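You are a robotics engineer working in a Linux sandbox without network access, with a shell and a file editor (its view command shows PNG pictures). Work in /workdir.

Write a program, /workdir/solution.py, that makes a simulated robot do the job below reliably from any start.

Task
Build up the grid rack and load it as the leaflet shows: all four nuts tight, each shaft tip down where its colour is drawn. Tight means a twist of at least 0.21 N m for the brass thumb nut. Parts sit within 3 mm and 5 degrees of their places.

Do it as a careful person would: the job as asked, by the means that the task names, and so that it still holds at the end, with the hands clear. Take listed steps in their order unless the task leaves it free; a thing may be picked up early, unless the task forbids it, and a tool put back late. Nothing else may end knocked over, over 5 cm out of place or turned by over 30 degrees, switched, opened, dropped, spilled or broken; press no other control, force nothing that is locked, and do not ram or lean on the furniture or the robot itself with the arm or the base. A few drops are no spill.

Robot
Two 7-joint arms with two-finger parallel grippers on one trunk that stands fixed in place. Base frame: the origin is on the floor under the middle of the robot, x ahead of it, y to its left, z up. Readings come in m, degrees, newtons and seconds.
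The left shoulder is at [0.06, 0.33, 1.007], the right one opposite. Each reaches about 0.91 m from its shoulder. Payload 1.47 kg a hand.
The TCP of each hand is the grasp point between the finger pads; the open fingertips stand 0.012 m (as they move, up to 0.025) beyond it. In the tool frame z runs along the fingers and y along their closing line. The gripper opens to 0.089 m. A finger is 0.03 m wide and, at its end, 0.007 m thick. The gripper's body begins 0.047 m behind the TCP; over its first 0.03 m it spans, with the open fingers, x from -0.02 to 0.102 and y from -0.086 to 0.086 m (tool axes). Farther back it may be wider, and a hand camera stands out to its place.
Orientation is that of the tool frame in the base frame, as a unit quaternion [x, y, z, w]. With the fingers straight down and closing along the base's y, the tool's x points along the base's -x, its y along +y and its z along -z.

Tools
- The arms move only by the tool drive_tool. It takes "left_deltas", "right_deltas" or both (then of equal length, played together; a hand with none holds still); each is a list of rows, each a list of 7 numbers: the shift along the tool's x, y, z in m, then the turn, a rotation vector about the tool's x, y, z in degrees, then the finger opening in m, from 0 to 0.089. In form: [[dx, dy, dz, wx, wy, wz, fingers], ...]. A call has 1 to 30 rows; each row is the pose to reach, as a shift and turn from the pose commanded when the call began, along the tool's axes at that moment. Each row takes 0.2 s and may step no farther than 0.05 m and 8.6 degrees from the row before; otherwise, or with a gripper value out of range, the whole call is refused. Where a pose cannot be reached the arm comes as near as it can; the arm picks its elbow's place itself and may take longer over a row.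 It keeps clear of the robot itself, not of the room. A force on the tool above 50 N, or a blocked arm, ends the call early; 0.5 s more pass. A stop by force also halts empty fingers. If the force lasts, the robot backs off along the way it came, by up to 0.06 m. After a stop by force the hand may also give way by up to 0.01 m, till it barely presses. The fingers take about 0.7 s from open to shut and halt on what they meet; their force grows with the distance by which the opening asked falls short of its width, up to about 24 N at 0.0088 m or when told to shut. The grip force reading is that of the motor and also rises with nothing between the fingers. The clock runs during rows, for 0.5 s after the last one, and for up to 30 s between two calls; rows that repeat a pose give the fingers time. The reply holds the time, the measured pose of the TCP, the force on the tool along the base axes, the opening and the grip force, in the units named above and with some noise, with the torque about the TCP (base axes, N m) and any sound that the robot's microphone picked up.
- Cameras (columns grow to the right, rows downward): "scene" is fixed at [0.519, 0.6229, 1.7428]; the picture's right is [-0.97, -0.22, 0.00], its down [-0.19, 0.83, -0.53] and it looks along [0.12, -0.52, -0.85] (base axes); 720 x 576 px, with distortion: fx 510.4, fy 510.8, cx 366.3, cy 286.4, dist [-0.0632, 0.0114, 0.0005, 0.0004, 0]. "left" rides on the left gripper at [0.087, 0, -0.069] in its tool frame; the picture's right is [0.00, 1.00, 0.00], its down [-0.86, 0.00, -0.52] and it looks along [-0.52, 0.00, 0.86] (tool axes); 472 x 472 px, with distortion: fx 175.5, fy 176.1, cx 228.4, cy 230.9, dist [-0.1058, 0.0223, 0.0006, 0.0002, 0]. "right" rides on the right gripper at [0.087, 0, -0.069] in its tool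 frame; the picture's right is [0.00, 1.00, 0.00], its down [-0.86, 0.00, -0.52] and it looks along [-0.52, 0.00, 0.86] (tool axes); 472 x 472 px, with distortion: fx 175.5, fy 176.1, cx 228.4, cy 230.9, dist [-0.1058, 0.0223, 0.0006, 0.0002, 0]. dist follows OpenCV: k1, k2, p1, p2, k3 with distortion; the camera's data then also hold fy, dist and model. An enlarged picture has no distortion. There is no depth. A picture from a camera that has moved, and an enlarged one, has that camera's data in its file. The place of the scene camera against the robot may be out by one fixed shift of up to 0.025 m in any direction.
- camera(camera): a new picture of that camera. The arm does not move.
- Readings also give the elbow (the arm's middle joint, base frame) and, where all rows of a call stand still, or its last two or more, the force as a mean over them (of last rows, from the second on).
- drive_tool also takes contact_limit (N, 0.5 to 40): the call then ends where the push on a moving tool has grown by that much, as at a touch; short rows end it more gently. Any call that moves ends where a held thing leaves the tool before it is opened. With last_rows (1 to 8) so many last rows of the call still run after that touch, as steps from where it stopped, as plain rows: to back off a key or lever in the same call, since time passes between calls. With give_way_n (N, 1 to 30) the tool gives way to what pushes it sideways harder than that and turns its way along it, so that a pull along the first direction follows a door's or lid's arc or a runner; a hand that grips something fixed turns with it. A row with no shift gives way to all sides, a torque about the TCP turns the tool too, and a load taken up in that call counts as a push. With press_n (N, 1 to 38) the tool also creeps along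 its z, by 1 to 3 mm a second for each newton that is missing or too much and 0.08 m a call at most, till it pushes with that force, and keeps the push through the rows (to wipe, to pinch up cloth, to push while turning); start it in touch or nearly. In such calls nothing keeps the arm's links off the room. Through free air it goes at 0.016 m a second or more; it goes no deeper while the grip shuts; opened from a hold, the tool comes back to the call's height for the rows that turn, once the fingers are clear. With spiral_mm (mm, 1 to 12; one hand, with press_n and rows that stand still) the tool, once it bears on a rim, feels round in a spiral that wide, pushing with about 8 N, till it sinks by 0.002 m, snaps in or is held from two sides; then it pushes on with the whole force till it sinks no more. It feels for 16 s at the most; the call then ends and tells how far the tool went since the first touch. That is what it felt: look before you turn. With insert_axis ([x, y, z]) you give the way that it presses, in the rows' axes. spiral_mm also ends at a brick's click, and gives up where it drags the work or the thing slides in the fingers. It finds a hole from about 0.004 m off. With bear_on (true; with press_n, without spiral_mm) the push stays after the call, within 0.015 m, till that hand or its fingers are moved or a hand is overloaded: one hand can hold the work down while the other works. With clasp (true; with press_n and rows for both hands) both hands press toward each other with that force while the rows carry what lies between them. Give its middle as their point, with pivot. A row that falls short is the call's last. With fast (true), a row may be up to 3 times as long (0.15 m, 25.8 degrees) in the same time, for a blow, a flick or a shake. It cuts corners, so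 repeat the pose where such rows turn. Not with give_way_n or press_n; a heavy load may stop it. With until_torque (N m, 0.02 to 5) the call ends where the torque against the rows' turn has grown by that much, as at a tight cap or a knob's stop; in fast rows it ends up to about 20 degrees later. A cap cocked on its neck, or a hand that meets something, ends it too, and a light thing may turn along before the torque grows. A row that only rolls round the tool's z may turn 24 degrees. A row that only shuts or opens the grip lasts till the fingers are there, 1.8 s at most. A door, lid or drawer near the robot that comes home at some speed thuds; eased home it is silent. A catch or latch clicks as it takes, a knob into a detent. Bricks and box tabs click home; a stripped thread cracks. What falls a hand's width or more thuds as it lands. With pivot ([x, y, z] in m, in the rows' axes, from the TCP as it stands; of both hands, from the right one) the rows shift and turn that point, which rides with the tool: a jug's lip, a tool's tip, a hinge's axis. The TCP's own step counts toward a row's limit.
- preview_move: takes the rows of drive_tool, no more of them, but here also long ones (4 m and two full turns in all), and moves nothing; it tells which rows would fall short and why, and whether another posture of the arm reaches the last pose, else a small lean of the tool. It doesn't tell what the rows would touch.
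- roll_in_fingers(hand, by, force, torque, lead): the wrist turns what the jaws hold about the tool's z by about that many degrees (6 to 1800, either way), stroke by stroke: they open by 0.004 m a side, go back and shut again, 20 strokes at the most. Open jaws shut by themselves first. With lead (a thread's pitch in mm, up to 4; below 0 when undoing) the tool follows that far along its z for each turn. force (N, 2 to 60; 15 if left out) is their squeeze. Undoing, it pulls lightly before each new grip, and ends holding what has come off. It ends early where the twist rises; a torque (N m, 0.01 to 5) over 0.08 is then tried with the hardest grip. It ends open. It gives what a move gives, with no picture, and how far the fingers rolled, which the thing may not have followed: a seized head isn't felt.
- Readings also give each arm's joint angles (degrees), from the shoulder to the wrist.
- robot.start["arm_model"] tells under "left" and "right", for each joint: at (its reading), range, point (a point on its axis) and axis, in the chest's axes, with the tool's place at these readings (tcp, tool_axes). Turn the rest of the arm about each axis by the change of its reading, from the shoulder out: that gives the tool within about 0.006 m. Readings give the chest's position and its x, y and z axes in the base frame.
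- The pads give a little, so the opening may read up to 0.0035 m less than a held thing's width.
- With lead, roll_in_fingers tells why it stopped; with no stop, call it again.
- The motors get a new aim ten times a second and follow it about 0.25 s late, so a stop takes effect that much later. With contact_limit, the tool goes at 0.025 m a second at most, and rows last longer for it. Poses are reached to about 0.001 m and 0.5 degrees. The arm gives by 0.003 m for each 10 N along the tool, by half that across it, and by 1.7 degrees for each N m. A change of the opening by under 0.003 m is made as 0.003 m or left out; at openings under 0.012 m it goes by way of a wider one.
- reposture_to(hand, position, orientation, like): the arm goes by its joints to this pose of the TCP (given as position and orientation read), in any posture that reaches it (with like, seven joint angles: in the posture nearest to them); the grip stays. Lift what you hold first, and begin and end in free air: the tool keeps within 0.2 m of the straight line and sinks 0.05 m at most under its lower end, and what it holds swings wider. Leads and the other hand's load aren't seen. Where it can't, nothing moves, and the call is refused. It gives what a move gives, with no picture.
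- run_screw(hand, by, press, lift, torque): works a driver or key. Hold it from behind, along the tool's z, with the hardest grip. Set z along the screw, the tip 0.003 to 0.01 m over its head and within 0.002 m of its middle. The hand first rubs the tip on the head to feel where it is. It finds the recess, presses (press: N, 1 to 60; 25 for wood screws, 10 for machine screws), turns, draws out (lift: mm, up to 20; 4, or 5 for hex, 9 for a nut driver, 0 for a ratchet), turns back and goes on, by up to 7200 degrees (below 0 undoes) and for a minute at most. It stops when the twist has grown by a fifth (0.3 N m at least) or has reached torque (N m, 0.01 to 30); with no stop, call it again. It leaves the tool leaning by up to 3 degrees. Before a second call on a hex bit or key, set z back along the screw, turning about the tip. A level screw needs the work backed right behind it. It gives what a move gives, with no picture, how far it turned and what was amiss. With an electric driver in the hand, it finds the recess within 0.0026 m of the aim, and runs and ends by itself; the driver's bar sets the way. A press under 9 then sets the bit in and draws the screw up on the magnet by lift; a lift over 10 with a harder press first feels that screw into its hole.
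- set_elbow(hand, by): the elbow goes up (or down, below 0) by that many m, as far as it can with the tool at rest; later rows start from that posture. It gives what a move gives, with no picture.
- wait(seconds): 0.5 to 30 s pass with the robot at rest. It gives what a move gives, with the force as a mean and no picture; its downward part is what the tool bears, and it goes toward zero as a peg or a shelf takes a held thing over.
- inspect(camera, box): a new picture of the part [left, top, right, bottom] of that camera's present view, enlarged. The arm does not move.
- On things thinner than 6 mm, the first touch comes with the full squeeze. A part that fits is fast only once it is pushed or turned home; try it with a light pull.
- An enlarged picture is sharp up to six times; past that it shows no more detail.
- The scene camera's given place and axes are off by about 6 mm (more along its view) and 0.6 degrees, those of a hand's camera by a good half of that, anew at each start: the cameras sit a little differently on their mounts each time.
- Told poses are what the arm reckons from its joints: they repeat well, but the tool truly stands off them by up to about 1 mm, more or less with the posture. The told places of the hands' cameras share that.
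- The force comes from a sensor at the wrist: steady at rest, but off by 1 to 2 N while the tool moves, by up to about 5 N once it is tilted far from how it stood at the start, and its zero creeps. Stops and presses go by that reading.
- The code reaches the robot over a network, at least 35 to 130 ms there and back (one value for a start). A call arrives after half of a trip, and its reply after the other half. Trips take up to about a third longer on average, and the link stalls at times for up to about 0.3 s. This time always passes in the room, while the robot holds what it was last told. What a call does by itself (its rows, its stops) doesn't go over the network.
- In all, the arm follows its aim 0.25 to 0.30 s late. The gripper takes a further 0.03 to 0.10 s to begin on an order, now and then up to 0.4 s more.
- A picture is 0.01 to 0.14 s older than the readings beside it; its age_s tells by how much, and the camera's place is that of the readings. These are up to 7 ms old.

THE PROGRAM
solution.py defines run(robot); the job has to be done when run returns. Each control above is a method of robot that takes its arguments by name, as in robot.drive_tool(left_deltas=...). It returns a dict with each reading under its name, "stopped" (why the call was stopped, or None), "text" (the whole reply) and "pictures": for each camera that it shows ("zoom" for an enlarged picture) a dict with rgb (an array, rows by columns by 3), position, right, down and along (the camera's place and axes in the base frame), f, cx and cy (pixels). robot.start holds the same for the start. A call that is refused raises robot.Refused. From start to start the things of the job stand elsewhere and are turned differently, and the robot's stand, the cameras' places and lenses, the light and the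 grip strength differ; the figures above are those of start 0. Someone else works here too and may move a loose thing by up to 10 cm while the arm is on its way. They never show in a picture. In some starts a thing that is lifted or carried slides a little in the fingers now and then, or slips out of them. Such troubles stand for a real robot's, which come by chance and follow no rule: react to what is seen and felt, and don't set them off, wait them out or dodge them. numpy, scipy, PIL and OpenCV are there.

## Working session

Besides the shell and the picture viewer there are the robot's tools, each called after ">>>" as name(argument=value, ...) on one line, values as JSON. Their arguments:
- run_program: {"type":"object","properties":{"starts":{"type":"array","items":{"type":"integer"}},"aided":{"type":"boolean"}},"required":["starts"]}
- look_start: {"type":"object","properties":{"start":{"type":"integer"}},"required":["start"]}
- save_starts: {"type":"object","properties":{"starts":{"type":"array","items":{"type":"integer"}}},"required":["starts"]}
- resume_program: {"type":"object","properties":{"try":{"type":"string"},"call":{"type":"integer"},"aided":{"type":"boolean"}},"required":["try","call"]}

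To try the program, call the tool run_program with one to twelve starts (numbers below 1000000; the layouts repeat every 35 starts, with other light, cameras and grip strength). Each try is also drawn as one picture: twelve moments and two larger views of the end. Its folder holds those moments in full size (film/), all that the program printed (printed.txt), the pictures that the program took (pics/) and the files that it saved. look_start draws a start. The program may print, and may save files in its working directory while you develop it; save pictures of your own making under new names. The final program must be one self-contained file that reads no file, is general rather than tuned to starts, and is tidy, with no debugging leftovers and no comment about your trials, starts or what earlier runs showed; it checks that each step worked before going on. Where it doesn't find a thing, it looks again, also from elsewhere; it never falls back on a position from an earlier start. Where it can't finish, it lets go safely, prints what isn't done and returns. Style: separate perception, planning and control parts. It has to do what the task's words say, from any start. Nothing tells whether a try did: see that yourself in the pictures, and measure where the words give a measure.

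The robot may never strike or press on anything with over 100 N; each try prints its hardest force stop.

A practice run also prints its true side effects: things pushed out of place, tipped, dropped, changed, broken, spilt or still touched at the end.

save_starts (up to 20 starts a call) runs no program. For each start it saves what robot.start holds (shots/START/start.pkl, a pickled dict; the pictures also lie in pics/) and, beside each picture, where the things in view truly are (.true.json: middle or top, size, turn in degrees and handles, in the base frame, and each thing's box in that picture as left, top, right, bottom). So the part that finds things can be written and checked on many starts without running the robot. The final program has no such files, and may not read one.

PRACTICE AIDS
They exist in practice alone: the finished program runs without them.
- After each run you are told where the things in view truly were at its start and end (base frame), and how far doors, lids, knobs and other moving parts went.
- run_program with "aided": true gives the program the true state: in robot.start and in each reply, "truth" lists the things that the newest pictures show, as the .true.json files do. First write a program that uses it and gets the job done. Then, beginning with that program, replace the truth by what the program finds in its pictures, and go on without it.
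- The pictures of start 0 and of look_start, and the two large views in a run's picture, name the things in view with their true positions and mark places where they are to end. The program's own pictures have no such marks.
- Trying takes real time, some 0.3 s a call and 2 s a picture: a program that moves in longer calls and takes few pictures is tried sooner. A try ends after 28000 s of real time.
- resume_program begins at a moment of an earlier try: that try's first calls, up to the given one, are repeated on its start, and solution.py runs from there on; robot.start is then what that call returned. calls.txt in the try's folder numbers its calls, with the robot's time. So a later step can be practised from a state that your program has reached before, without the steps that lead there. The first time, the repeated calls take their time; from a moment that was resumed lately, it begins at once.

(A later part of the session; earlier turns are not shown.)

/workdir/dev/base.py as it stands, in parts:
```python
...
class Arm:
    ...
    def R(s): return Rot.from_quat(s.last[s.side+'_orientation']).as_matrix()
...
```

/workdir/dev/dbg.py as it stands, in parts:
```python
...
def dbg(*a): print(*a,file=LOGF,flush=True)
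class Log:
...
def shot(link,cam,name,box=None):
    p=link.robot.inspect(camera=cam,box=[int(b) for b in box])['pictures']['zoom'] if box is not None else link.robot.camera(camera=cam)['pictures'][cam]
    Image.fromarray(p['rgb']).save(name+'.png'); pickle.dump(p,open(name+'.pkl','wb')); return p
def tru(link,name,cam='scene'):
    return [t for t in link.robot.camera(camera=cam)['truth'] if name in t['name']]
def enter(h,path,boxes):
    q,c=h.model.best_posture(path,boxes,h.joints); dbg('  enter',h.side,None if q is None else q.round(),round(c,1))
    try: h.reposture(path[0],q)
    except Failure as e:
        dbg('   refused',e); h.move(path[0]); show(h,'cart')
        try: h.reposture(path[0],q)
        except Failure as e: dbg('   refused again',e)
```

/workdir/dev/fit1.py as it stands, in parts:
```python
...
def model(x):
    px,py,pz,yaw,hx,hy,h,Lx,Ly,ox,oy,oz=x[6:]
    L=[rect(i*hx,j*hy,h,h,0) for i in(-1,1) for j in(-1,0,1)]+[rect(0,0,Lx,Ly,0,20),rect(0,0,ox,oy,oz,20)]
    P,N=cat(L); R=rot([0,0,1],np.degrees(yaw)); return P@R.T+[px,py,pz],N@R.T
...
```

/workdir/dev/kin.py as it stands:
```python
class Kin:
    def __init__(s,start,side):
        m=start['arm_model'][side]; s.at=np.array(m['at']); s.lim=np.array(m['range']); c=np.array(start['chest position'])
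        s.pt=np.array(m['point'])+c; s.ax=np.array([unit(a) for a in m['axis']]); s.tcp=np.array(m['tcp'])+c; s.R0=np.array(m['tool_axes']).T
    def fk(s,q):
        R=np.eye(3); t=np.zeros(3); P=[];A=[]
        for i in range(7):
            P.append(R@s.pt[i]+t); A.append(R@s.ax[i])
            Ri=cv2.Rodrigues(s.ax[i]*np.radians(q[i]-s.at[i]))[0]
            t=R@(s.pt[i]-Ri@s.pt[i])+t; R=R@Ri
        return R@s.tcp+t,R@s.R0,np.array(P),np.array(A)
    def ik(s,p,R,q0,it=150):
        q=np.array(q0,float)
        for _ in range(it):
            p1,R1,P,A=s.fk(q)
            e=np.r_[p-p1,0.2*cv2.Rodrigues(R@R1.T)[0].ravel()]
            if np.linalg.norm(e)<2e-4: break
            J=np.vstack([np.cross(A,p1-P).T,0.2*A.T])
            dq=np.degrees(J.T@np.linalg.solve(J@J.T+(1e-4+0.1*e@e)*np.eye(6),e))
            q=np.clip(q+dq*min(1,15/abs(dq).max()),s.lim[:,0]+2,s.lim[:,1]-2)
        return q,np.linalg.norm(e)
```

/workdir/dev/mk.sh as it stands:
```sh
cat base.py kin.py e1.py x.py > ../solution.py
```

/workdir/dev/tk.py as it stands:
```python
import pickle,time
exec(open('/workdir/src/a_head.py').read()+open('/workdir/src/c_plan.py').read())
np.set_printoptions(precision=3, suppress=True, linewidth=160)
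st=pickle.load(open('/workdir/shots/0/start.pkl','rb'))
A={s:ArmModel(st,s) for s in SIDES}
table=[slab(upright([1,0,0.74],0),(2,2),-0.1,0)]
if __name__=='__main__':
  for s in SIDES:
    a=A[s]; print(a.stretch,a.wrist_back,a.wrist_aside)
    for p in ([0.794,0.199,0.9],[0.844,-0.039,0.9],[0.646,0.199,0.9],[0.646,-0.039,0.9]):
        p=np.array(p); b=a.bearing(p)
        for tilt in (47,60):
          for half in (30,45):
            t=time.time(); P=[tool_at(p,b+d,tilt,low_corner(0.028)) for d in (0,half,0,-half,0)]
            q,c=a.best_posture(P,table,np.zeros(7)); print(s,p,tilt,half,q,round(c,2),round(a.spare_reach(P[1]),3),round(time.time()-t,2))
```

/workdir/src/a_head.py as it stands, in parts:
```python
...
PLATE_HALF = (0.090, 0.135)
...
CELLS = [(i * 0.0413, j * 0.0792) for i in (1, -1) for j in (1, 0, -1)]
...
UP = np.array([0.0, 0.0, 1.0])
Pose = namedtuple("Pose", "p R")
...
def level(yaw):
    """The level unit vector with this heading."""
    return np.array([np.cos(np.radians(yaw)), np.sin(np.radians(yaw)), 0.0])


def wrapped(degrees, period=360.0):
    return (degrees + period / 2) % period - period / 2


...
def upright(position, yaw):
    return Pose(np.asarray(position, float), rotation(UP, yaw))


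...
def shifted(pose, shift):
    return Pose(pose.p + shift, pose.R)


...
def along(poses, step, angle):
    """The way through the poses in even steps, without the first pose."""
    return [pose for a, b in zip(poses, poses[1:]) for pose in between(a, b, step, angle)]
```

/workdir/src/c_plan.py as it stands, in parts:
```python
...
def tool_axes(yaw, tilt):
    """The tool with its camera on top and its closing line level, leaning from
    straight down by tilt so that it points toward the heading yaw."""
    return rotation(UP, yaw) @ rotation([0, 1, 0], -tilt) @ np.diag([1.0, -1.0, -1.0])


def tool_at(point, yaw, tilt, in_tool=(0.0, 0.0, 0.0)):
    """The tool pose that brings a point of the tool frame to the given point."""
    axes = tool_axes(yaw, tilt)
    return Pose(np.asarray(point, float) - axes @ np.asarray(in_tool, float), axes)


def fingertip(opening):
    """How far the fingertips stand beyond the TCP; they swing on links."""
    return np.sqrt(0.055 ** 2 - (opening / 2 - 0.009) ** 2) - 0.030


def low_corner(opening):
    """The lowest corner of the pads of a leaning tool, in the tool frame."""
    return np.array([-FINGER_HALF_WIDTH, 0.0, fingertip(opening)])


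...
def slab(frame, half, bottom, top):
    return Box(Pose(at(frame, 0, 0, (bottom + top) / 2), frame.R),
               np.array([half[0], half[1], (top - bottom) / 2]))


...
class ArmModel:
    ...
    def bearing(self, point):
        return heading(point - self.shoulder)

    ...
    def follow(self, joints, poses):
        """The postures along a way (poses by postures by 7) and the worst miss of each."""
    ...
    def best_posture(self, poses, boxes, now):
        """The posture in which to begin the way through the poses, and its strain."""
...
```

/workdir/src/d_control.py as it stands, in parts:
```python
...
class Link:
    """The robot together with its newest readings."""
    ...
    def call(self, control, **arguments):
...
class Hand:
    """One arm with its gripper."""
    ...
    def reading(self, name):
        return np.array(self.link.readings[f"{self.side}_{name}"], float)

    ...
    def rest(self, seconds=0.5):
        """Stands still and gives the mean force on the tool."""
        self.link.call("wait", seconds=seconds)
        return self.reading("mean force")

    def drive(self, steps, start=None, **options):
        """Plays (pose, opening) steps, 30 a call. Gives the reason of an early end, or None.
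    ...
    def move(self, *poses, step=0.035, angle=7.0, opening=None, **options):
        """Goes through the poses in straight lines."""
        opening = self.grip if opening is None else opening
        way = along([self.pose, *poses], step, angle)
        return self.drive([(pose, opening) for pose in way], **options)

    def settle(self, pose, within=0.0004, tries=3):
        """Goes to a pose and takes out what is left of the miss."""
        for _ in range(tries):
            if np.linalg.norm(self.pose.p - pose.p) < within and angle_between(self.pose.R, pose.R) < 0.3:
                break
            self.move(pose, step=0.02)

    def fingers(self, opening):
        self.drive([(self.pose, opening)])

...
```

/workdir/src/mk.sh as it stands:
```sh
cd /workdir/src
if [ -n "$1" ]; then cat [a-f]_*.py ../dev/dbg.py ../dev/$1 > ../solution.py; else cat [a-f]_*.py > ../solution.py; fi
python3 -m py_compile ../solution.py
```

```bash
cd /workdir; d=runs/$(ls runs | tail -1); grep -E ">>|TQ|heard|roll|stopped" $d/log.txt | cut -c1-550 | sed 's/array//g;s/np.float64//g'
```

```text
#4 t145 drive_tool {'left_deltas': 3} p[0.5808, 0.1968, 0.8238] q[17, 19, -2, 120, -1, 34, 16] F[-0.2, -0.6, 0.8] T[0.03, -0.07, -0.03] w0.0497 g0.1 stops so far: 1, the hardest at 59 N | stopped in row 3 (left hand): the force on the tool passed its limit at 59 N (the readings are from after the stop); the commanded pose is now the measured one
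#5 t146 drive_tool {'left_deltas': 3} p[0.5859, 0.1959, 0.821] q[16, 20, -2, 120, -1, 31, 16] F[-0.1, -0.9, 0.5] T[0.12, -0.09, -0.01] w0.0497 g0.0 stops so far: 2, the hardest at 59 N | stopped in row 3 (left hand): the force on the tool passed its limit at 52 N (the readings are from after the stop); the commanded pose is now the measured one
#6 t148 drive_tool {'left_deltas': 3} p[0.5846, 0.1986, 0.8138] q[16, 21, -2, 118, 0, 33, 15] F[1.0, -0.5, 2.3] T[0.08, -0.05, -0.02] w0.0497 g0.0 stops so far: 3, the hardest at 59 N | stopped in row 3 (left hand): the arm was blocked (hand on something outside); the commanded pose is now the measured one
#7 t150 drive_tool {'left_deltas': 11, 'contact_limit': 4} p[0.5846, 0.1983, 0.8146] q[16, 22, -2, 118, 0, 34, 15] F[-1.3, 0.4, 2.6] T[0.01, -0.32, 0.07] w0.0497 g0.0 stops so far: 3, the hardest at 59 N | stopped in row 3 (left hand): CONTACT
>> held [0.58, 0.055, 0.747] -98.0 0 [0.74, 0.755]
>> over [0.58, 0.055, 0.747] -98.0 0 [0.74, 0.755]
#16 t159 drive_tool {'left_deltas': 9, 'contact_limit': 4} p[0.6454, 0.1987, 0.9334] q[14, 27, -2, 87, 1, 66, 12] F[-0.4, -0.1, 0.3] T[0.03, -0.07, 0.01] w0.0 g22.3 stops so far: 3, the hardest at 59 N | stopped in row 6 (left hand): CONTACT
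>> touch [0.58, 0.055, 0.747] -98.0 0 [0.74, 0.755]
>> open [0.58, 0.055, 0.747] -98.0 0 [0.74, 0.755]
#24 t176 roll_in_fingers {'hand': 'left', 'by': 1800, 'force': 24, 'torque': 0.21, 'lead': 1.25} p[0.6467, 0.1989, 0.9246] q[11, 27, 2, 88, 0, 65, -5] F[-0.2, -0.2, -0.2] T[0.03, -0.03, 0.0] w0.0144 g0.1 stops so far: 3, the hardest at 59 N | fingers rolled: 1.0 | strokes: 2 | stopped: the twist at the wrist rose to the torque asked for
>> rolled [0.58, 0.055, 0.747] -98.0 0 [0.74, 0.755]
#26 t189 roll_in_fingers {'hand': 'left', 'by': 1800, 'force': 24, 'torque': 0.21, 'lead': 1.25} p[0.6465, 0.1985, 0.9244] q[7, 27, 7, 88, -3, 65, -35] F[-0.3, 0.0, 0.0] T[0.01, -0.05, 0.01] w0.0144 g0.0 stops so far: 3, the hardest at 59 N | fingers rolled: 28.0 | strokes: 2 | stopped: the twist at the wrist rose to the torque asked for
>> rolled [0.58, 0.055, 0.747] -98.0 0 [0.74, 0.755]
#28 t216 roll_in_fingers {'hand': 'left', 'by': 1800, 'force': 24, 'torque': 0.21, 'lead': 1.25} p[0.6463, 0.1992, 0.9237] q[14, 27, -2, 88, 1, 65, 23] F[-0.5, -1.0, 0.1] T[0.15, -0.06, 0.0] w0.0144 g0.1 stops so far: 3, the hardest at 59 N | fingers rolled: 173.0 | strokes: 4 | stopped: the twist at the wrist rose to the torque asked for
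>> rolled [0.58, 0.055, 0.747] -98.0 0 [0.74, 0.755]
#30 t244 roll_in_fingers {'hand': 'left', 'by': 1800, 'force': 24, 'torque': 0.3, 'lead': 1.25} p[0.6462, 0.1991, 0.9232] q[4, 28, 11, 87, -5, 66, -49] F[-0.2, -0.2, 0.0] T[0.03, -0.03, 0.0] w0.0144 g0.1 stops so far: 3, the hardest at 59 N | fingers rolled: 244.0 | strokes: 4 | stopped: it turns too hard, or the strokes slip, at about 0.25 N m
>> rolled [0.58, 0.055, 0.747] -98.0 0 [0.74, 0.755]
```

```bash
cd /workdir; cat > dev/x5.py <<'E'
def run(robot):
    link=Link(Log(robot)); L,R=Hand(link,'left'),Hand(link,'right')
    C=np.array([0.72,0.08,0.78]); W=[slab(upright([1,0,0.74],0),(2,2),-0.1,0)]
    def nut(tag):
        n=tru(link,'nut','left'); n.sort(key=lambda t:-t['centre'][2]); dbg('>>',tag,n[0]['centre'],n[0]['yaw'],n[0]['tilt'],n[0]['foot_top_z'])
    th=47; lc=low_corner(0.028)
    c=np.array([0.563,0.199,0.7425]); g=tool_at(c,L.model.bearing(c),th,lc)
    L.move(shifted(L.pose,UP*0.05+[-0.1,0,0]),opening=0.05)
    enter(L,[shifted(g,UP*0.25),g],W); L.move(shifted(g,UP*0.03)); L.settle(shifted(g,UP*0.01)); L.move(g,step=0.005,contact_limit=4); L.fingers(0)
    L.move(shifted(g,UP*0.2)); nut('held')
    s=C+[-0.074,0.119,0.126+0.0025]; P=lambda dz=0: tool_at(s+UP*dz,L.model.bearing(s),th,lc)
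    L.move(P(0.02)); L.settle(P(0.004)); nut('over')
    L.move(P(-0.012),step=0.002,contact_limit=4); nut('touch'); L.fingers(0.036); nut('open'); L.move(P(0.03))
    lc=np.array([0,0,fingertip(0.028)]); P=lambda dz=0: tool_at(s+UP*dz,0,0,lc)
    L.move(P(0.03)); L.move(P(-0.009),contact_limit=4); L.settle(P(-0.009))
    for k in range(5):
        r=link.call('roll_in_fingers',hand='left',by=1800,force=24,torque=(0.1,0.1,0.21,0.3,0.5)[k],lead=1.25); nut('rolled')
E
sh src/mk.sh x5.py
```

```text
(no output)
```

>>> resume_program(try="007_start2", call=70, aided=true)

```text
start 2: the program ran to its end; ended at 398 s after 33 calls; force stops 0; side effects: none; picture: runs/016_start2/film.png
truly, at the start (base frame, m): grid plate middle [0.73, 0.41, 0.763], turned -90.0 degrees; tall spacer middle [0.582, 0.487, 0.799], turned -90.0 degrees; tall spacer middle [0.582, 0.422, 0.799], turned -90.0 degrees; tall spacer middle [0.582, 0.357, 0.799], turned -90.0 degrees; tall spacer middle [0.582, 0.292, 0.799], turned -90.0 degrees; red banded shaft middle [0.66, -0.14, 0.78], turned 0.0 degrees; blue banded shaft middle [0.66, -0.198, 0.78], turned 0.0 degrees; blue banded shaft middle [0.66, -0.256, 0.78], turned 0.0 degrees; red banded shaft middle [0.66, -0.314, 0.78], turned 0.0 degrees; blue banded shaft middle [0.66, -0.372, 0.78], turned 0.0 degrees; red banded shaft middle [0.66, -0.43, 0.78], turned 0.0 degrees; brass thumb nut middle [0.58, 0.055, 0.747], turned -98.0 degrees; brass thumb nut middle [0.563, 0.199, 0.747], turned -115.0 degrees; brass thumb nut middle [0.583, 0.25, 0.747], turned -79.0 degrees; brass thumb nut middle [0.572, -0.026, 0.747], turned -33.0 degrees
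truly, at the end (base frame, m): grid plate middle [0.721, 0.08, 0.888], turned -90.0 degrees; tall spacer middle [0.646, 0.2, 0.834], turned -119.0 degrees; tall spacer middle [0.646, -0.04, 0.834], turned -132.0 degrees; tall spacer middle [0.794, 0.199, 0.834], turned -103.0 degrees; tall spacer middle [0.793, -0.039, 0.834], turned -112.0 degrees; red banded shaft middle [0.66, -0.14, 0.78], turned 0.0 degrees; blue banded shaft middle [0.66, -0.198, 0.78], turned 0.0 degrees; blue banded shaft middle [0.66, -0.256, 0.78], turned 0.0 degrees; red banded shaft middle [0.66, -0.314, 0.78], turned 0.0 degrees; blue banded shaft middle [0.66, -0.372, 0.78], turned 0.0 degrees; red banded shaft middle [0.66, -0.43, 0.78], turned 0.0 degrees; brass thumb nut middle [0.58, 0.055, 0.747], turned -98.0 degrees; brass thumb nut middle [0.646, 0.199, 0.897], turned -169.0 degrees; brass thumb nut middle [0.583, 0.25, 0.747], turned -79.0 degrees; brass thumb nut middle [0.572, -0.026, 0.747], turned -33.0 degrees; leaflet middle [1.078, 0.138, 0.873], turned -74.0 degrees
```

```bash
cd /workdir; d=runs/$(ls runs | tail -1); grep -E ">>|TQ|heard|roll|stopped" $d/log.txt | cut -c1-550 | sed 's/array//g;s/np.float64//g'
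```

```text
>> held [0.564, 0.2, 0.948] -115.0 0 [0.94, 0.955]
>> over [0.647, 0.198, 0.917] -113.0 0 [0.91, 0.925]
#16 t159 drive_tool {'left_deltas': 8, 'contact_limit': 4} p[0.6382, 0.2004, 0.9379] q[14, 10, -1, 135, -2, -12, 2] F[-0.2, 0.2, -0.1] T[0.05, 0.06, 0.02] w0.0276 g28.3 stopped in row 3 (left hand): CONTACT
>> touch [0.647, 0.198, 0.915] -113.0 0 [0.908, 0.923]
>> open [0.646, 0.199, 0.905] -115.0 0 [0.897, 0.912]
#24 t231 roll_in_fingers {'hand': 'left', 'by': 1800, 'force': 24, 'torque': 0.1, 'lead': 1.25} p[0.6458, 0.1991, 0.9199] q[-11, 30, 30, 88, -16, 65, -157] F[-0.1, -0.6, -0.4] T[0.09, -0.01, 0.01] w0.0412 g0.1 fingers rolled: 1080.0 | strokes: 7
>> rolled [0.646, 0.199, 0.901] -115.0 0 [0.894, 0.909]
#26 t294 roll_in_fingers {'hand': 'left', 'by': 1800, 'force': 24, 'torque': 0.1, 'lead': 1.25} p[0.6458, 0.1994, 0.9166] q[-12, 30, 31, 90, -16, 64, -157] F[0.2, 0.0, -0.2] T[0.0, 0.02, 0.0] w0.0412 g0.1 fingers rolled: 900.0 | strokes: 6
>> rolled [0.646, 0.199, 0.898] 64.0 0 [0.891, 0.906]
#28 t328 roll_in_fingers {'hand': 'left', 'by': 1800, 'force': 24, 'torque': 0.21, 'lead': 1.25} p[0.6458, 0.1992, 0.9158] q[7, 27, 7, 90, -3, 62, -13] F[-0.1, 0.2, -0.2] T[-0.02, -0.01, 0.0] w0.0412 g0.1 fingers rolled: 182.0 | strokes: 4 | stopped: the twist at the wrist rose to the torque asked for
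>> rolled [0.646, 0.199, 0.897] -131.0 0 [0.89, 0.905]
#30 t355 roll_in_fingers {'hand': 'left', 'by': 1800, 'force': 24, 'torque': 0.3, 'lead': 1.25} p[0.6456, 0.1993, 0.9156] q[6, 27, 8, 90, -4, 62, -19] F[-0.5, -0.3, -0.1] T[0.04, -0.07, 0.01] w0.0412 g0.1 fingers rolled: 172.0 | strokes: 4 | stopped: the twist at the wrist rose to the torque asked for
>> rolled [0.646, 0.199, 0.897] -136.0 0 [0.89, 0.905]
#32 t398 roll_in_fingers {'hand': 'left', 'by': 1800, 'force': 24, 'torque': 0.5, 'lead': 1.25} p[0.6458, 0.1985, 0.9155] q[-2, 28, 18, 90, -9, 62, -80] F[-0.2, -0.2, -0.2] T[0.03, -0.03, 0.0] w0.0412 g0.0 fingers rolled: 384.0 | strokes: 5 | stopped: it turns too hard, or the strokes slip, at about 0.47 N m
>> rolled [0.646, 0.199, 0.897] -169.0 0 [0.89, 0.905]
```

```bash
cd /workdir; cat > dev/x4.py <<'E'
def run(robot):
    link=Link(Log(robot)); L,R=Hand(link,'left'),Hand(link,'right')
    C=np.array([0.72,0.08,0.78]); W=[slab(upright([1,0,0.74],0),(2,2),-0.1,0)]
    def nut():
        n=tru(link,'nut','left'); n.sort(key=lambda t:-t['centre'][2]); return round(wrapped(-147-n[0]['yaw']))
    lc=low_corner(0.028)
    s=C+[0.074,0.119,0.109]; b=L.model.bearing(s); H=35
    for th,fw,up,n,fast in ((47,0,0.003,8,0),(47,0,0.001,8,0),(47,0,0.003,4,1),(47,0,0.003,26,0),(30,0,0.002,8,0),(68,0.008,0.002,8,0)):
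        P=lambda d,dz=0: tool_at(s+UP*(dz+up)+level(b+d)*fw,b+d,th,lc); out=[]
        for k in range(4):
            L.move(P(25),opening=0.036); L.settle(P(25)); L.fingers(0)
            L.drive([(P(x),0) for x in np.linspace(25,-25,n)[1:]],start=P(25),fast=bool(fast)); t0=float(L.reading('ft_torque')[2])
            L.fingers(0.036); out.append((nut(),t0))
        dbg('TQ',th,fw,up,n,out)
        P=lambda d,dz=0: tool_at(s+UP*(dz+0.003),b+d,47,lc); out=[]
        for k in range(8):
            a=nut(); out.append(a)
            if a<8: break
            L.move(P(-25),opening=0.036); L.settle(P(-25)); L.fingers(0)
            L.drive([(P(x),0) for x in np.linspace(-25,-25+min(50,a+5),8)[1:]],start=P(-25)); L.fingers(0.036)
        dbg('TQ undo',out)
E
sh src/mk.sh x4.py
```

```text
(no output)
```

>>> resume_program(try="010_start2", call=273, aided=true)

```text
start 2: the program ran to its end; ended at 1062 s after 489 calls; force stops 0; side effects: none; picture: runs/017_start2/film.png
truly, at the start (base frame, m): grid plate middle [0.73, 0.41, 0.763], turned -90.0 degrees; tall spacer middle [0.582, 0.487, 0.799], turned -90.0 degrees; tall spacer middle [0.582, 0.422, 0.799], turned -90.0 degrees; tall spacer middle [0.582, 0.357, 0.799], turned -90.0 degrees; tall spacer middle [0.582, 0.292, 0.799], turned -90.0 degrees; red banded shaft middle [0.66, -0.14, 0.78], turned 0.0 degrees; blue banded shaft middle [0.66, -0.198, 0.78], turned 0.0 degrees; blue banded shaft middle [0.66, -0.256, 0.78], turned 0.0 degrees; red banded shaft middle [0.66, -0.314, 0.78], turned 0.0 degrees; blue banded shaft middle [0.66, -0.372, 0.78], turned 0.0 degrees; red banded shaft middle [0.66, -0.43, 0.78], turned 0.0 degrees; brass thumb nut middle [0.58,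 0.055, 0.747], turned -98.0 degrees; brass thumb nut middle [0.563, 0.199, 0.747], turned -115.0 degrees; brass thumb nut middle [0.583, 0.25, 0.747], turned -79.0 degrees; brass thumb nut middle [0.572, -0.026, 0.747], turned -33.0 degrees
truly, at the end (base frame, m): grid plate middle [0.721, 0.08, 0.888], turned -90.0 degrees; tall spacer middle [0.646, 0.199, 0.834], turned -119.0 degrees; tall spacer middle [0.646, -0.04, 0.834], turned -132.0 degrees; tall spacer middle [0.794, 0.199, 0.834], turned -103.0 degrees; tall spacer middle [0.794, -0.039, 0.834], turned -112.0 degrees; red banded shaft middle [0.66, -0.14, 0.78], turned 0.0 degrees; blue banded shaft middle [0.66, -0.198, 0.78], turned 0.0 degrees; blue banded shaft middle [0.66, -0.256, 0.78], turned 0.0 degrees; red banded shaft middle [0.66, -0.314, 0.78], turned 0.0 degrees; blue banded shaft middle [0.66, -0.372, 0.78], turned 0.0 degrees; red banded shaft middle [0.66, -0.43, 0.78], turned 0.0 degrees; brass thumb nut middle [0.58, 0.055, 0.747], turned -98.0 degrees; brass thumb nut middle [0.794, 0.199, 0.897], turned -177.0 degrees; brass thumb nut middle [0.583, 0.25, 0.747], turned -79.0 degrees; brass thumb nut middle [0.572, -0.026, 0.747], turned -33.0 degrees; leaflet middle [1.078, 0.138, 0.873], turned -74.0 degrees
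```

```bash
cd /workdir; d=runs/$(ls runs | tail -1); grep -E ">>|TQ|heard|roll|stopped" $d/log.txt | cut -c1-550 | sed 's/array//g;s/np.float64//g'
```

```text
TQ 47 0 0.003 8 [(26, 0.2), (26, 0.3), (27, 0.25), (27, 0.25)]
TQ undo [27, 7]
TQ 47 0 0.001 8 [(25, 0.24), (32, 0.15), (42, 0.14), (42, 0.11)]
TQ undo [42, 42, 41, 41, 40, 40, 40, 39]
TQ 47 0 0.003 4 [(39, 0.12), (39, 0.18), (40, 0.12), (40, 0.15)]
TQ undo [40, 39, 39, 39, 38, 38, 37, 37]
TQ 47 0 0.003 26 [(37, 0.27), (37, 0.12), (38, 0.23), (38, 0.17)]
TQ undo [38, 38, 37, 37, 37, 36, 36, 35]
TQ 30 0 0.002 8 [(35, 0.28), (35, 0.37), (36, 0.38), (36, 0.39)]
TQ undo [36, 36, 35, 35, 34, 34, 34, 33]
TQ 68 0.008 0.002 8 [(33, 0.22), (33, 0.27), (33, 0.19), (34, 0.23)]
TQ undo [34, 33, 33, 32, 32, 31, 31, 30]
```

```bash
cd /workdir; cat > dev/x4.py <<'E'
def run(robot):
    link=Link(Log(robot)); L,R=Hand(link,'left'),Hand(link,'right')
    C=np.array([0.72,0.08,0.78]); W=[slab(upright([1,0,0.74],0),(2,2),-0.1,0)]
    def nut():
        n=tru(link,'nut','left'); n.sort(key=lambda t:-t['centre'][2]); return round(wrapped(-147-n[0]['yaw']))
    lc=low_corner(0.028)
    s=C+[0.074,0.119,0.109]; b=L.model.bearing(s); H=35
    for th,fw,up in ((38,0,0.003),(38,0.004,0.003),(38,0.004,0.001),(38,0.008,0.001),(28,0.005,0.002),(38,0,0.001),(20,0.006,0.002)):
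        P=lambda d,dz=0: tool_at(s+UP*(dz+up)-level(b+d)*fw,b+d,th,lc); out=[]
        for k in range(4):
            L.move(P(16),opening=0.036); L.settle(P(16)); f=L.reading('ft_force')[2]; L.fingers(0)
            L.drive([(P(x),0) for x in np.linspace(16,-16,8)[1:]],start=P(16)); t0=float(L.reading('ft_torque')[2]); w=L.opening
            L.fingers(0.036); out.append((nut(),t0))
        dbg('TQ',th,fw,up,out,f,w)
        P=lambda d,dz=0: tool_at(s+UP*(dz+0.0015)-level(b+d)*0.008,b+d,14,lc); out=[]
        for k in range(8):
            a=nut(); out.append(a)
            if a<10: break
            L.move(P(-16),opening=0.036); L.settle(P(-16)); L.fingers(0)
            L.drive([(P(x),0) for x in np.linspace(-16,-16+min(32,a),8)[1:]],start=P(-16)); L.fingers(0.036)
        dbg('TQ undo',out)
E
sh src/mk.sh x4.py
```

```text
(no output)
```

>>> resume_program(try="010_start2", call=273, aided=true)

```text
start 2: the program ran to its end; ended at 838 s after 344 calls; force stops 0; side effects: none; picture: runs/018_start2/film.png
truly, at the start (base frame, m): grid plate middle [0.73, 0.41, 0.763], turned -90.0 degrees; tall spacer middle [0.582, 0.487, 0.799], turned -90.0 degrees; tall spacer middle [0.582, 0.422, 0.799], turned -90.0 degrees; tall spacer middle [0.582, 0.357, 0.799], turned -90.0 degrees; tall spacer middle [0.582, 0.292, 0.799], turned -90.0 degrees; red banded shaft middle [0.66, -0.14, 0.78], turned 0.0 degrees; blue banded shaft middle [0.66, -0.198, 0.78], turned 0.0 degrees; blue banded shaft middle [0.66, -0.256, 0.78], turned 0.0 degrees; red banded shaft middle [0.66, -0.314, 0.78], turned 0.0 degrees; blue banded shaft middle [0.66, -0.372, 0.78], turned 0.0 degrees; red banded shaft middle [0.66, -0.43, 0.78], turned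 0.0 degrees; brass thumb nut middle [0.58, 0.055, 0.747], turned -98.0 degrees; brass thumb nut middle [0.563, 0.199, 0.747], turned -115.0 degrees; brass thumb nut middle [0.583, 0.25, 0.747], turned -79.0 degrees; brass thumb nut middle [0.572, -0.026, 0.747], turned -33.0 degrees
truly, at the end (base frame, m): grid plate middle [0.721, 0.08, 0.888], turned -90.0 degrees; tall spacer middle [0.646, 0.2, 0.834], turned -119.0 degrees; tall spacer middle [0.646, -0.04, 0.834], turned -132.0 degrees; tall spacer middle [0.794, 0.199, 0.834], turned -103.0 degrees; tall spacer middle [0.793, -0.039, 0.834], turned -112.0 degrees; red banded shaft middle [0.66, -0.14, 0.78], turned 0.0 degrees; blue banded shaft middle [0.66, -0.198, 0.78], turned 0.0 degrees; blue banded shaft middle [0.66, -0.256, 0.78], turned 0.0 degrees; red banded shaft middle [0.66, -0.314, 0.78], turned 0.0 degrees; blue banded shaft middle [0.66, -0.372, 0.78], turned 0.0 degrees; red banded shaft middle [0.66, -0.43, 0.78], turned 0.0 degrees; brass thumb nut middle [0.58, 0.055, 0.747], turned -98.0 degrees; brass thumb nut middle [0.794, 0.199, 0.897], turned -150.0 degrees; brass thumb nut middle [0.583, 0.25, 0.747], turned -79.0 degrees; brass thumb nut middle [0.572, -0.026, 0.747], turned -33.0 degrees; leaflet middle [1.078, 0.138, 0.873], turned -74.0 degrees
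```

```bash
cd /workdir; d=runs/$(ls runs | tail -1); grep -E ">>|TQ|heard|roll|stopped" $d/log.txt | cut -c1-550 | sed 's/array//g;s/np.float64//g'
```

```text
TQ 38 0 0.003 [(25, 0.31), (25, 0.39), (26, 0.32), (26, 0.03)] -0.1 0.0276
TQ undo [26, 2]
TQ 38 0.004 0.003 [(25, 0.39), (25, 0.31), (26, 0.35), (26, 0.32)] 0.1 0.0276
TQ undo [26, 3]
TQ 38 0.004 0.001 [(28, 0.22), (31, 0.12), (36, 0.24), (41, 0.24)] 0.8 0.0279
TQ undo [41, 40, 38, 21, 4]
TQ 38 0.008 0.001 [(26, 0.17), (42, 0.3), (48, -0.03), (54, 0.1)] 0.5 0.0276
TQ undo [54, 53, 41, 37, 36, 15, 1]
TQ 28 0.005 0.002 [(25, 0.39), (26, 0.23), (26, 0.28), (27, 0.29)] 0.5 0.0276
TQ undo [27, 0]
TQ 38 0 0.001 [(31, 0.21), (34, 0.19), (35, 0.19), (42, 0.3)] 0.6 0.0276
TQ undo [42, 21, 5]
TQ 20 0.006 0.002 [(24, 0.35), (25, 0.33), (25, 0.31), (26, 0.26)] 0.4 0.0276
TQ undo [26, 3]
```

```bash
cd /workdir; d=runs/018_start2; grep -E "TQ|'left_deltas': 7" $d/log.txt | sed -E 's/.*\} p/p/; s/q\[[^]]*\]//' | cut -c1-110 | sed -n '1,42p'
```

```text
p[0.7911, 0.2004, 0.9206]  F[0.2, -0.6, 0.1] T[-0.11, 0.08, 0.31] w0.0272 g27.4 
p[0.79, 0.2011, 0.9209]  F[-1.6, 2.4, 0.8] T[0.02, 0.11, 0.39] w0.0276 g27.6 
p[0.7911, 0.2007, 0.92]  F[1.8, -1.3, 0.1] T[-0.1, 0.01, 0.32] w0.0276 g28.3 
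p[0.7907, 0.2006, 0.9207]  F[-2.5, 2.3, 0.3] T[0.02, 0.17, 0.03] w0.0276 g28.1 
TQ 38 0 0.003 [(25, 0.31), (25, 0.39), (26, 0.32), (26, 0.03)] -0.1 0.0276
p[0.7946, 0.1991, 0.9182]  F[0.7, 0.5, 0.4] T[0.06, -0.03, -0.08] w0.0276 g27.7 
TQ undo [26, 2]
p[0.7882, 0.2021, 0.9203]  F[0.6, 0.7, -0.3] T[-0.07, -0.04, 0.39] w0.0272 g28.6 
p[0.7872, 0.2025, 0.9208]  F[1.1, 1.0, 0.2] T[0.0, -0.01, 0.31] w0.0276 g28.0 
p[0.7878, 0.2024, 0.92]  F[1.4, -1.3, -0.3] T[-0.08, -0.08, 0.35] w0.0276 g27.8 
p[0.7878, 0.2023, 0.9209]  F[1.1, -0.1, 0.2] T[-0.13, 0.03, 0.32] w0.0276 g27.6 
TQ 38 0.004 0.003 [(25, 0.39), (25, 0.31), (26, 0.35), (26, 0.32)] 0.1 0.0276
p[0.7951, 0.199, 0.9181]  F[-0.5, 1.4, 0.5] T[-0.03, 0.01, -0.06] w0.0276 g28.1 
TQ undo [26, 3]
p[0.7877, 0.2023, 0.9191]  F[1.4, 2.6, 1.7] T[0.03, 0.0, 0.22] w0.0276 g27.9 
p[0.7869, 0.2026, 0.9191]  F[0.4, 0.2, 1.0] T[0.02, 0.06, 0.12] w0.0279 g28.1 
p[0.7876, 0.2022, 0.919]  F[0.3, -0.1, 0.7] T[0.02, 0.03, 0.24] w0.0279 g28.1 
p[0.787, 0.2022, 0.9191]  F[-1.4, 1.0, 2.5] T[0.06, 0.05, 0.24] w0.0279 g27.9 
TQ 38 0.004 0.001 [(28, 0.22), (31, 0.12), (36, 0.24), (41, 0.24)] 0.8 0.0279
p[0.7943, 0.1992, 0.9181]  F[1.7, 0.2, 0.3] T[0.06, -0.03, -0.26] w0.0276 g27.9 
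p[0.7944, 0.199, 0.9179]  F[0.3, 0.5, 0.7] T[0.01, 0.03, -0.19] w0.0276 g28.2 
p[0.7948, 0.1991, 0.9181]  F[0.0, 1.3, 0.9] T[-0.06, -0.03, -0.09] w0.0276 g27.0 
p[0.7944, 0.1992, 0.918]  F[-0.1, 0.1, 0.6] T[0.11, 0.01, -0.05] w0.0272 g28.6 
TQ undo [41, 40, 38, 21, 4]
p[0.7835, 0.2044, 0.9189]  F[1.8, 0.7, 2.3] T[-0.08, -0.02, 0.17] w0.0276 g27.4 
p[0.7837, 0.204, 0.919]  F[0.7, 0.8, 2.5] T[-0.11, 0.06, 0.3] w0.0276 g28.0 
p[0.7836, 0.2038, 0.9191]  F[0.5, 0.4, 0.8] T[0.07, -0.05, -0.03] w0.0276 g27.9 
p[0.7844, 0.2039, 0.9192]  F[0.3, -0.6, 2.2] T[0.04, -0.01, 0.1] w0.0276 g27.5 
TQ 38 0.008 0.001 [(26, 0.17), (42, 0.3), (48, -0.03), (54, 0.1)] 0.5 0.0276
p[0.7951, 0.1993, 0.918]  F[2.5, 0.5, 0.0] T[0.05, 0.01, -0.15] w0.0279 g27.2 
p[0.795, 0.1993, 0.918]  F[0.7, 0.5, -0.1] T[0.08, -0.12, -0.26] w0.0276 g27.9 
p[0.7946, 0.1991, 0.918]  F[-0.6, 1.2, 0.3] T[-0.11, 0.1, -0.17] w0.0276 g27.9 
p[0.7941, 0.1992, 0.9181]  F[0.2, 0.6, 0.0] T[0.02, -0.01, -0.2] w0.0276 g27.5 
p[0.795, 0.1991, 0.9181]  F[0.0, 0.5, 0.2] T[0.02, 0.0, -0.09] w0.0272 g28.3 
p[0.795, 0.1988, 0.918]  F[0.4, 0.7, 0.7] T[0.02, 0.02, -0.05] w0.0279 g27.8 
TQ undo [54, 53, 41, 37, 36, 15, 1]
p[0.7918, 0.2002, 0.9208]  F[0.6, -1.1, 0.2] T[0.0, -0.01, 0.39] w0.0272 g28.1 
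p[0.7907, 0.2008, 0.9206]  F[-0.6, -0.4, -0.1] T[0.04, 0.04, 0.23] w0.0276 g28.0 
p[0.791, 0.2007, 0.9194]  F[-0.4, 0.0, 0.3] T[0.04, -0.09, 0.28] w0.0276 g27.7 
p[0.7917, 0.2003, 0.9203]  F[0.7, -0.6, 0.0] T[-0.04, -0.08, 0.29] w0.0276 g27.9 
TQ 28 0.005 0.002 [(25, 0.39), (26, 0.23), (26, 0.28), (27, 0.29)] 0.5 0.0276
p[0.7955, 0.1991, 0.918]  F[0.2, -2.0, 0.1] T[0.08, 0.04, -0.21] w0.0276 g27.5 
```

```bash
cd /workdir
cd dev; cat > t1.py <<'E'
from tk import *
print(A['left'].low,A['left'].high)
def flip(R): return R@np.diag([-1.,-1,1])
for rx,ry in ((.72,.13),(.77,-.02),(.77,.13),(.72,-.02)):
  for k in (0,5):
    p=np.array([rx+.03-.072,ry-.22-.058*k,.78])
    for cam in (0,1):
      for hx,hy,yr in ((.66,-.1,50),(.66,-.1,75),(.62,-.2,60)):
        Rg=tool_axes(0,0); Rh=tool_axes(yr,90)
        if cam: Rg,Rh=flip(Rg),flip(Rh)
        g=Pose(p,Rg); hp=np.array([hx+rx-.72,hy+ry-.05,1.03])
        path=[shifted(g,UP*.15),g,shifted(g,UP*.12),Pose(hp,Rh)]
        q,c=A['right'].best_posture(path,table,np.zeros(7))
        e=None if q is None else A['right'].follow(q[None],along(path,.025,6))[0][-1,0].round()
        print(rx,ry,k,cam,hx,hy,yr,None if q is None else q.round(),e,round(c,1))
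E
python3 t1.py
```

```text
[-175. -116. -175.   -3. -175.  -95. -175.] [175. 118. 175. 181. 175. 178. 175.]
0.72 0.13 0 0 0.66 -0.1 50 [  2.  47.  34.  61. -25.  78.  33.] [-12.  42.  31. 112. -45. -54.   6.] 1.7
0.72 0.13 0 0 0.66 -0.1 75 [ 42.  47. -37.  61.  27.  79.   9.] [  17.   27.   -8.  104.  109.   74. -132.] 1.7
0.72 0.13 0 0 0.62 -0.2 60 [ 45.  50. -45.  61.  33.  81.   6.] [  33.   12.  -32.  127.  118.   73. -139.] 2.5
0.72 0.13 0 1 0.66 -0.1 50 [  -0.   48.   40.   61.  -29.   80. -146.] [  -4.   40.   21.  111.  -45.  -58. -169.] 5.7
0.72 0.13 0 1 0.66 -0.1 75 [   4.   46.   31.   62.  -22.   78. -149.] [ -42.  115.  107.  107.  -82.   28. -172.] inf
0.72 0.13 0 1 0.62 -0.2 60 [  -7.   54.   55.   60.  -42.   84. -141.] [ -51.   59.   60.  113.  -90.  -39. -162.] 5.9
0.72 0.13 5 0 0.66 -0.1 50 [-41.  44.  55.  78. -36.  76.  15.] [-23.  47.  45. 114. -45. -48.  -5.] 2.5
0.72 0.13 5 0 0.66 -0.1 75 [  9.  32. -18.  80.  10.  69. -11.] [  -5.   28.   18.  103.  102.   65. -135.] 1.3
0.72 0.13 5 0 0.62 -0.2 60 [ 16.  34. -28.  80.  16.  70. -14.] [   8.   11.   -5.  126.  116.   69. -141.] 1.8
0.72 0.13 5 1 0.66 -0.1 50 [ 34.  46. -60.  78.  40.  78. 154.] [ 55.  20. -39. 118. 142.  58.  37.] 4.2
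0.72 0.13 5 1 0.66 -0.1 75 [ 34.  46. -60.  78.  40.  78. 154.] [ 35.  30. -30. 104. 116.  82.  50.] 3.2
0.72 0.13 5 1 0.62 -0.2 60 [ 34.  46. -60.  78.  40.  78. 154.] [ 44.  14. -44. 127. 119.  76.  42.] 3.4
0.77 -0.02 0 0 0.66 -0.1 50 [ 29.  53. -44.  55.  34.  83.  -6.] [  19.   21.  -21.  113.  123.   67. -138.] 2.1
0.77 -0.02 0 0 0.66 -0.1 75 [ 18.  47. -20.  56.  15.  79.   1.] [ -19.   36.   16.   92.   88.   77. -127.] 1.3
0.77 -0.02 0 0 0.62 -0.2 60 [ 16.  47. -16.  56.  12.  78.   3.] [ -25.   22.   10.  112.   97.   77. -135.] 1.7
0.77 -0.02 0 1 0.66 -0.1 50 [ 33.  58. -57.  54.  45.  87. 170.] [ 36.  25. -41. 114. 128.  73.  46.] 6.3
0.77 -0.02 0 1 0.66 -0.1 75 [ 33.  58. -57.  54.  45.  87. 170.] [ 16.  38. -31.  93. 109.  96.  55.] 5.9
0.77 -0.02 0 1 0.62 -0.2 60 [ 33.  58. -57.  54.  45.  87. 170.] [ 20.  27. -42. 113. 110.  94.  49.] 6.3
0.77 -0.02 5 0 0.66 -0.1 50 [ -9.  59. -24.  36.  20.  88. -23.] [ -10.   21.   11.  112.  118.   59. -142.] 3.0
0.77 -0.02 5 0 0.66 -0.1 75 [ -9.  59. -24.  36.  20.  88. -23.] [ -18.   36.   15.   92.   89.   77. -127.] 2.0
0.77 -0.02 5 0 0.62 -0.2 60 [-11.  58. -17.  36.  14.  87. -21.] [ -31.   22.   17.  112.   96.   75. -135.] 2.4
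0.77 -0.02 5 1 0.66 -0.1 50 [ -4.  62. -41.  35.  35.  90. 154.] [ 13.  21. -14. 113. 122.  65.  41.] 4.4
0.77 -0.02 5 1 0.66 -0.1 75 [ -4.  62. -41.  35.  36.  91. 154.] [-0. 35. -9. 92. 99. 87. 53.] 3.7
0.77 -0.02 5 1 0.62 -0.2 60 [ -4.  62. -41.  35.  35.  90. 154.] [ -1.  22. -17. 112. 103.  85.  47.] 4.1
0.77 0.13 0 0 0.66 -0.1 50 None None inf
0.77 0.13 0 0 0.66 -0.1 75 None None inf
0.77 0.13 0 0 0.62 -0.2 60 None None inf
0.77 0.13 0 1 0.66 -0.1 50 None None inf
0.77 0.13 0 1 0.66 -0.1 75 None None inf
0.77 0.13 0 1 0.62 -0.2 60 None None inf
0.77 0.13 5 0 0.66 -0.1 50 [ 18.  51. -43.  57.  33.  82. -18.] [  29.   25.  -13.  106.  137.   52. -144.] 2.5
0.77 0.13 5 0 0.66 -0.1 75 [  9.  47. -26.  58.  19.  79. -13.] [  -3.   37.   16.   90.   98.   64. -130.] 1.2
0.77 0.13 5 0 0.62 -0.2 60 [  9.  47. -26.  58.  19.  79. -13.] [  -3.   19.    6.  115.  113.   65. -139.] 1.7
0.77 0.13 5 1 0.66 -0.1 50 [ 22.  56. -57.  56.  44.  86. 158.] [ 47.  28. -35. 107. 141.  58.  42.] 4.4
0.77 0.13 5 1 0.66 -0.1 75 [ 22.  56. -57.  56.  44.  86. 158.] [ 28.  38. -25.  91. 115.  80.  55.] 3.6
0.77 0.13 5 1 0.62 -0.2 60 [ 22.  56. -57.  56.  44.  86. 158.] [ 35.  22. -36. 116. 121.  77.  45.] 3.9
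0.72 -0.02 0 0 0.66 -0.1 50 [ 39.  40. -46.  77.  29.  74.  -7.] [  26.   13.  -28.  124.  124.   68. -141.] 2.5
0.72 -0.02 0 0 0.66 -0.1 75 [ 19.  33. -15.  78.   9.  70.   3.] [ -17.   27.   11.  105.   92.   80. -132.] 1.3
0.72 -0.02 0 0 0.62 -0.2 60 [ 23.  34. -20.  78.  12.  70.   2.] [ -10.   14.   -9.  123.  100.   83. -137.] 1.8
0.72 -0.02 0 1 0.66 -0.1 50 [ 46.  48. -61.  76.  41.  79. 167.] [ 45.  17. -48. 125. 126.  73.  42.] 5.7
0.72 -0.02 0 1 0.66 -0.1 75 [ 46.  48. -61.  76.  41.  79. 167.] [ 23.  31. -38. 106. 107.  98.  51.] 5.3
0.72 -0.02 0 1 0.62 -0.2 60 [ 46.  48. -61.  76.  41.  79. 167.] [ 29.  20. -52. 124. 108.  95.  46.] 5.5
0.72 -0.02 5 0 0.66 -0.1 50 [  1.  42. -31.  68.  21.  75. -28.] [   3.   12.   -3.  124.  121.   64. -143.] 1.9
0.72 -0.02 5 0 0.66 -0.1 75 [ -7.  40. -17.  68.  11.  74. -24.] [ -23.   27.   19.  105.   89.   78. -132.] 1.0
0.72 -0.02 5 0 0.62 -0.2 60 [-11.  39. -11.  69.   7.  73. -22.] [ -33.   14.   16.  123.   97.   78. -137.] 1.3
0.72 -0.02 5 1 0.66 -0.1 50 [ 13.  51. -55.  67.  40.  81. 143.] [ 33.  14. -35. 125. 124.  69.  40.] 2.3
0.72 -0.02 5 1 0.66 -0.1 75 [ 14.  51. -57.  66.  42.  82. 143.] [ 16.  29. -28. 105. 103.  94.  50.] 2.0
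0.72 -0.02 5 1 0.62 -0.2 60 [ 14.  51. -57.  66.  42.  82. 143.] [ 18.  17. -39. 123. 105.  91.  45.] 2.1
```

```bash
cd /workdir; cat > dev/x6.py <<'E'
def run(robot):
    link=Link(Log(robot)); L,R=Hand(link,'left'),Hand(link,'right')
    C=np.array([0.72,0.08,0.78]); W=[slab(upright([1,0,0.74],0),(2,2),-0.1,0),slab(upright(C,0),PLATE_HALF,-0.04,0.155)]
    def sh(tag,cam):
        n=tru(link,'shaft',cam); n.sort(key=lambda t:-t['centre'][2]); dbg('>>',tag,n[0] if n else None)
    yr=80; yl=-100+20; top=np.array([0.66,-0.08,1.10]); 
    L.move(shifted(L.pose,UP*0.12),opening=0.06)
    for k,cell in ((0,2),(1,1)):
        p=np.array([C[0]+.03-.072,C[1]-.22-.058*k,.78]); g=tool_at(p,0,0); hr=tool_at(top-UP*.072,yr,90)
        path=[shifted(g,UP*.2),g,shifted(g,UP*.12),hr]
        enter(R,path,W); R.move(shifted(g,UP*.05),opening=0.048); R.settle(shifted(g,UP*.05)); shot(link,'right','g%d'%k); R.move(shifted(g,UP*0.010),step=.012,contact_limit=5); R.fingers(0); f0=R.rest()
        R.move(path[2],step=0.02); dbg('>> weight',R.rest()-f0,R.reading('ft_torque'),R.opening); sh('lifted','right')
        R.move(hr,step=0.025,angle=5); sh('upright','right'); shot(link,'right','u%d'%k)
        hl=tool_at(top-UP*0.008,yl,50); s=C+[*CELLS[cell],0.153-0.008]; o=tool_at(s,L.model.bearing(s),50)
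        back=shifted(hl,-hl.R[:,2]*0.08)
        enter(L,[back,hl,shifted(hl,UP*0.02),shifted(o,UP*0.175),o],W); L.move(hl,step=0.02,opening=0.06,contact_limit=6); shot(link,'left','h%d'%k); shot(link,'right','hr%d'%k); L.fingers(0); dbg(L.rest(),L.opening); 
        R.fingers(0.06); sh('taken','left'); R.move(shifted(hr,-hr.R[:,2]*0.08)); shot(link,'right','t%d'%k)
        L.move(shifted(o,UP*0.175),step=0.025); L.settle(shifted(o,UP*0.175)); sh('over','left'); shot(link,'left','o%d'%k)
        L.move(shifted(o,-UP*0.01),step=0.01,contact_limit=6); sh('in','left'); L.fingers(0.06); sh('free','left'); L.move(shifted(o,UP*0.15)); shot(link,'left','f%d'%k)
E
sh src/mk.sh x6.py
```

```text
(no output)
```

>>> resume_program(try="007_start2", call=70, aided=true)

```text
start 2: the program ran to its end; ended at 238 s after 72 calls; force stops 0; side effects: none; picture: runs/019_start2/film.png
truly, at the start (base frame, m): grid plate middle [0.73, 0.41, 0.763], turned -90.0 degrees; tall spacer middle [0.582, 0.487, 0.799], turned -90.0 degrees; tall spacer middle [0.582, 0.422, 0.799], turned -90.0 degrees; tall spacer middle [0.582, 0.357, 0.799], turned -90.0 degrees; tall spacer middle [0.582, 0.292, 0.799], turned -90.0 degrees; red banded shaft middle [0.66, -0.14, 0.78], turned 0.0 degrees; blue banded shaft middle [0.66, -0.198, 0.78], turned 0.0 degrees; blue banded shaft middle [0.66, -0.256, 0.78], turned 0.0 degrees; red banded shaft middle [0.66, -0.314, 0.78], turned 0.0 degrees; blue banded shaft middle [0.66, -0.372, 0.78], turned 0.0 degrees; red banded shaft middle [0.66, -0.43, 0.78], turned 0.0 degrees; brass thumb nut middle [0.58, 0.055, 0.747], turned -98.0 degrees; brass thumb nut middle [0.563, 0.199, 0.747], turned -115.0 degrees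; brass thumb nut middle [0.583, 0.25, 0.747], turned -79.0 degrees; brass thumb nut middle [0.572, -0.026, 0.747], turned -33.0 degrees
truly, at the end (base frame, m): grid plate middle [0.721, 0.08, 0.888], turned -90.0 degrees; tall spacer middle [0.646, 0.2, 0.834], turned -119.0 degrees; tall spacer middle [0.646, -0.04, 0.834], turned -132.0 degrees; tall spacer middle [0.794, 0.199, 0.834], turned -103.0 degrees; tall spacer middle [0.793, -0.039, 0.834], turned -112.0 degrees; red banded shaft middle [0.758, 0.0, 0.867], turned 148.0 degrees; blue banded shaft middle [0.8, 0.065, 0.908], turned 100.0 degrees; blue banded shaft middle [0.66, -0.256, 0.78], turned 0.0 degrees; red banded shaft middle [0.66, -0.314, 0.78], turned 0.0 degrees; blue banded shaft middle [0.66, -0.372, 0.78], turned 0.0 degrees; red banded shaft middle [0.66, -0.43, 0.78], turned 0.0 degrees; brass thumb nut middle [0.58, 0.055, 0.747], turned -98.0 degrees; brass thumb nut middle [0.563, 0.199, 0.747], turned -115.0 degrees; brass thumb nut middle [0.583, 0.25, 0.747], turned -79.0 degrees; brass thumb nut middle [0.572, -0.026, 0.747], turned -33.0 degrees; leaflet middle [1.078, 0.138, 0.873], turned -74.0 degrees
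```

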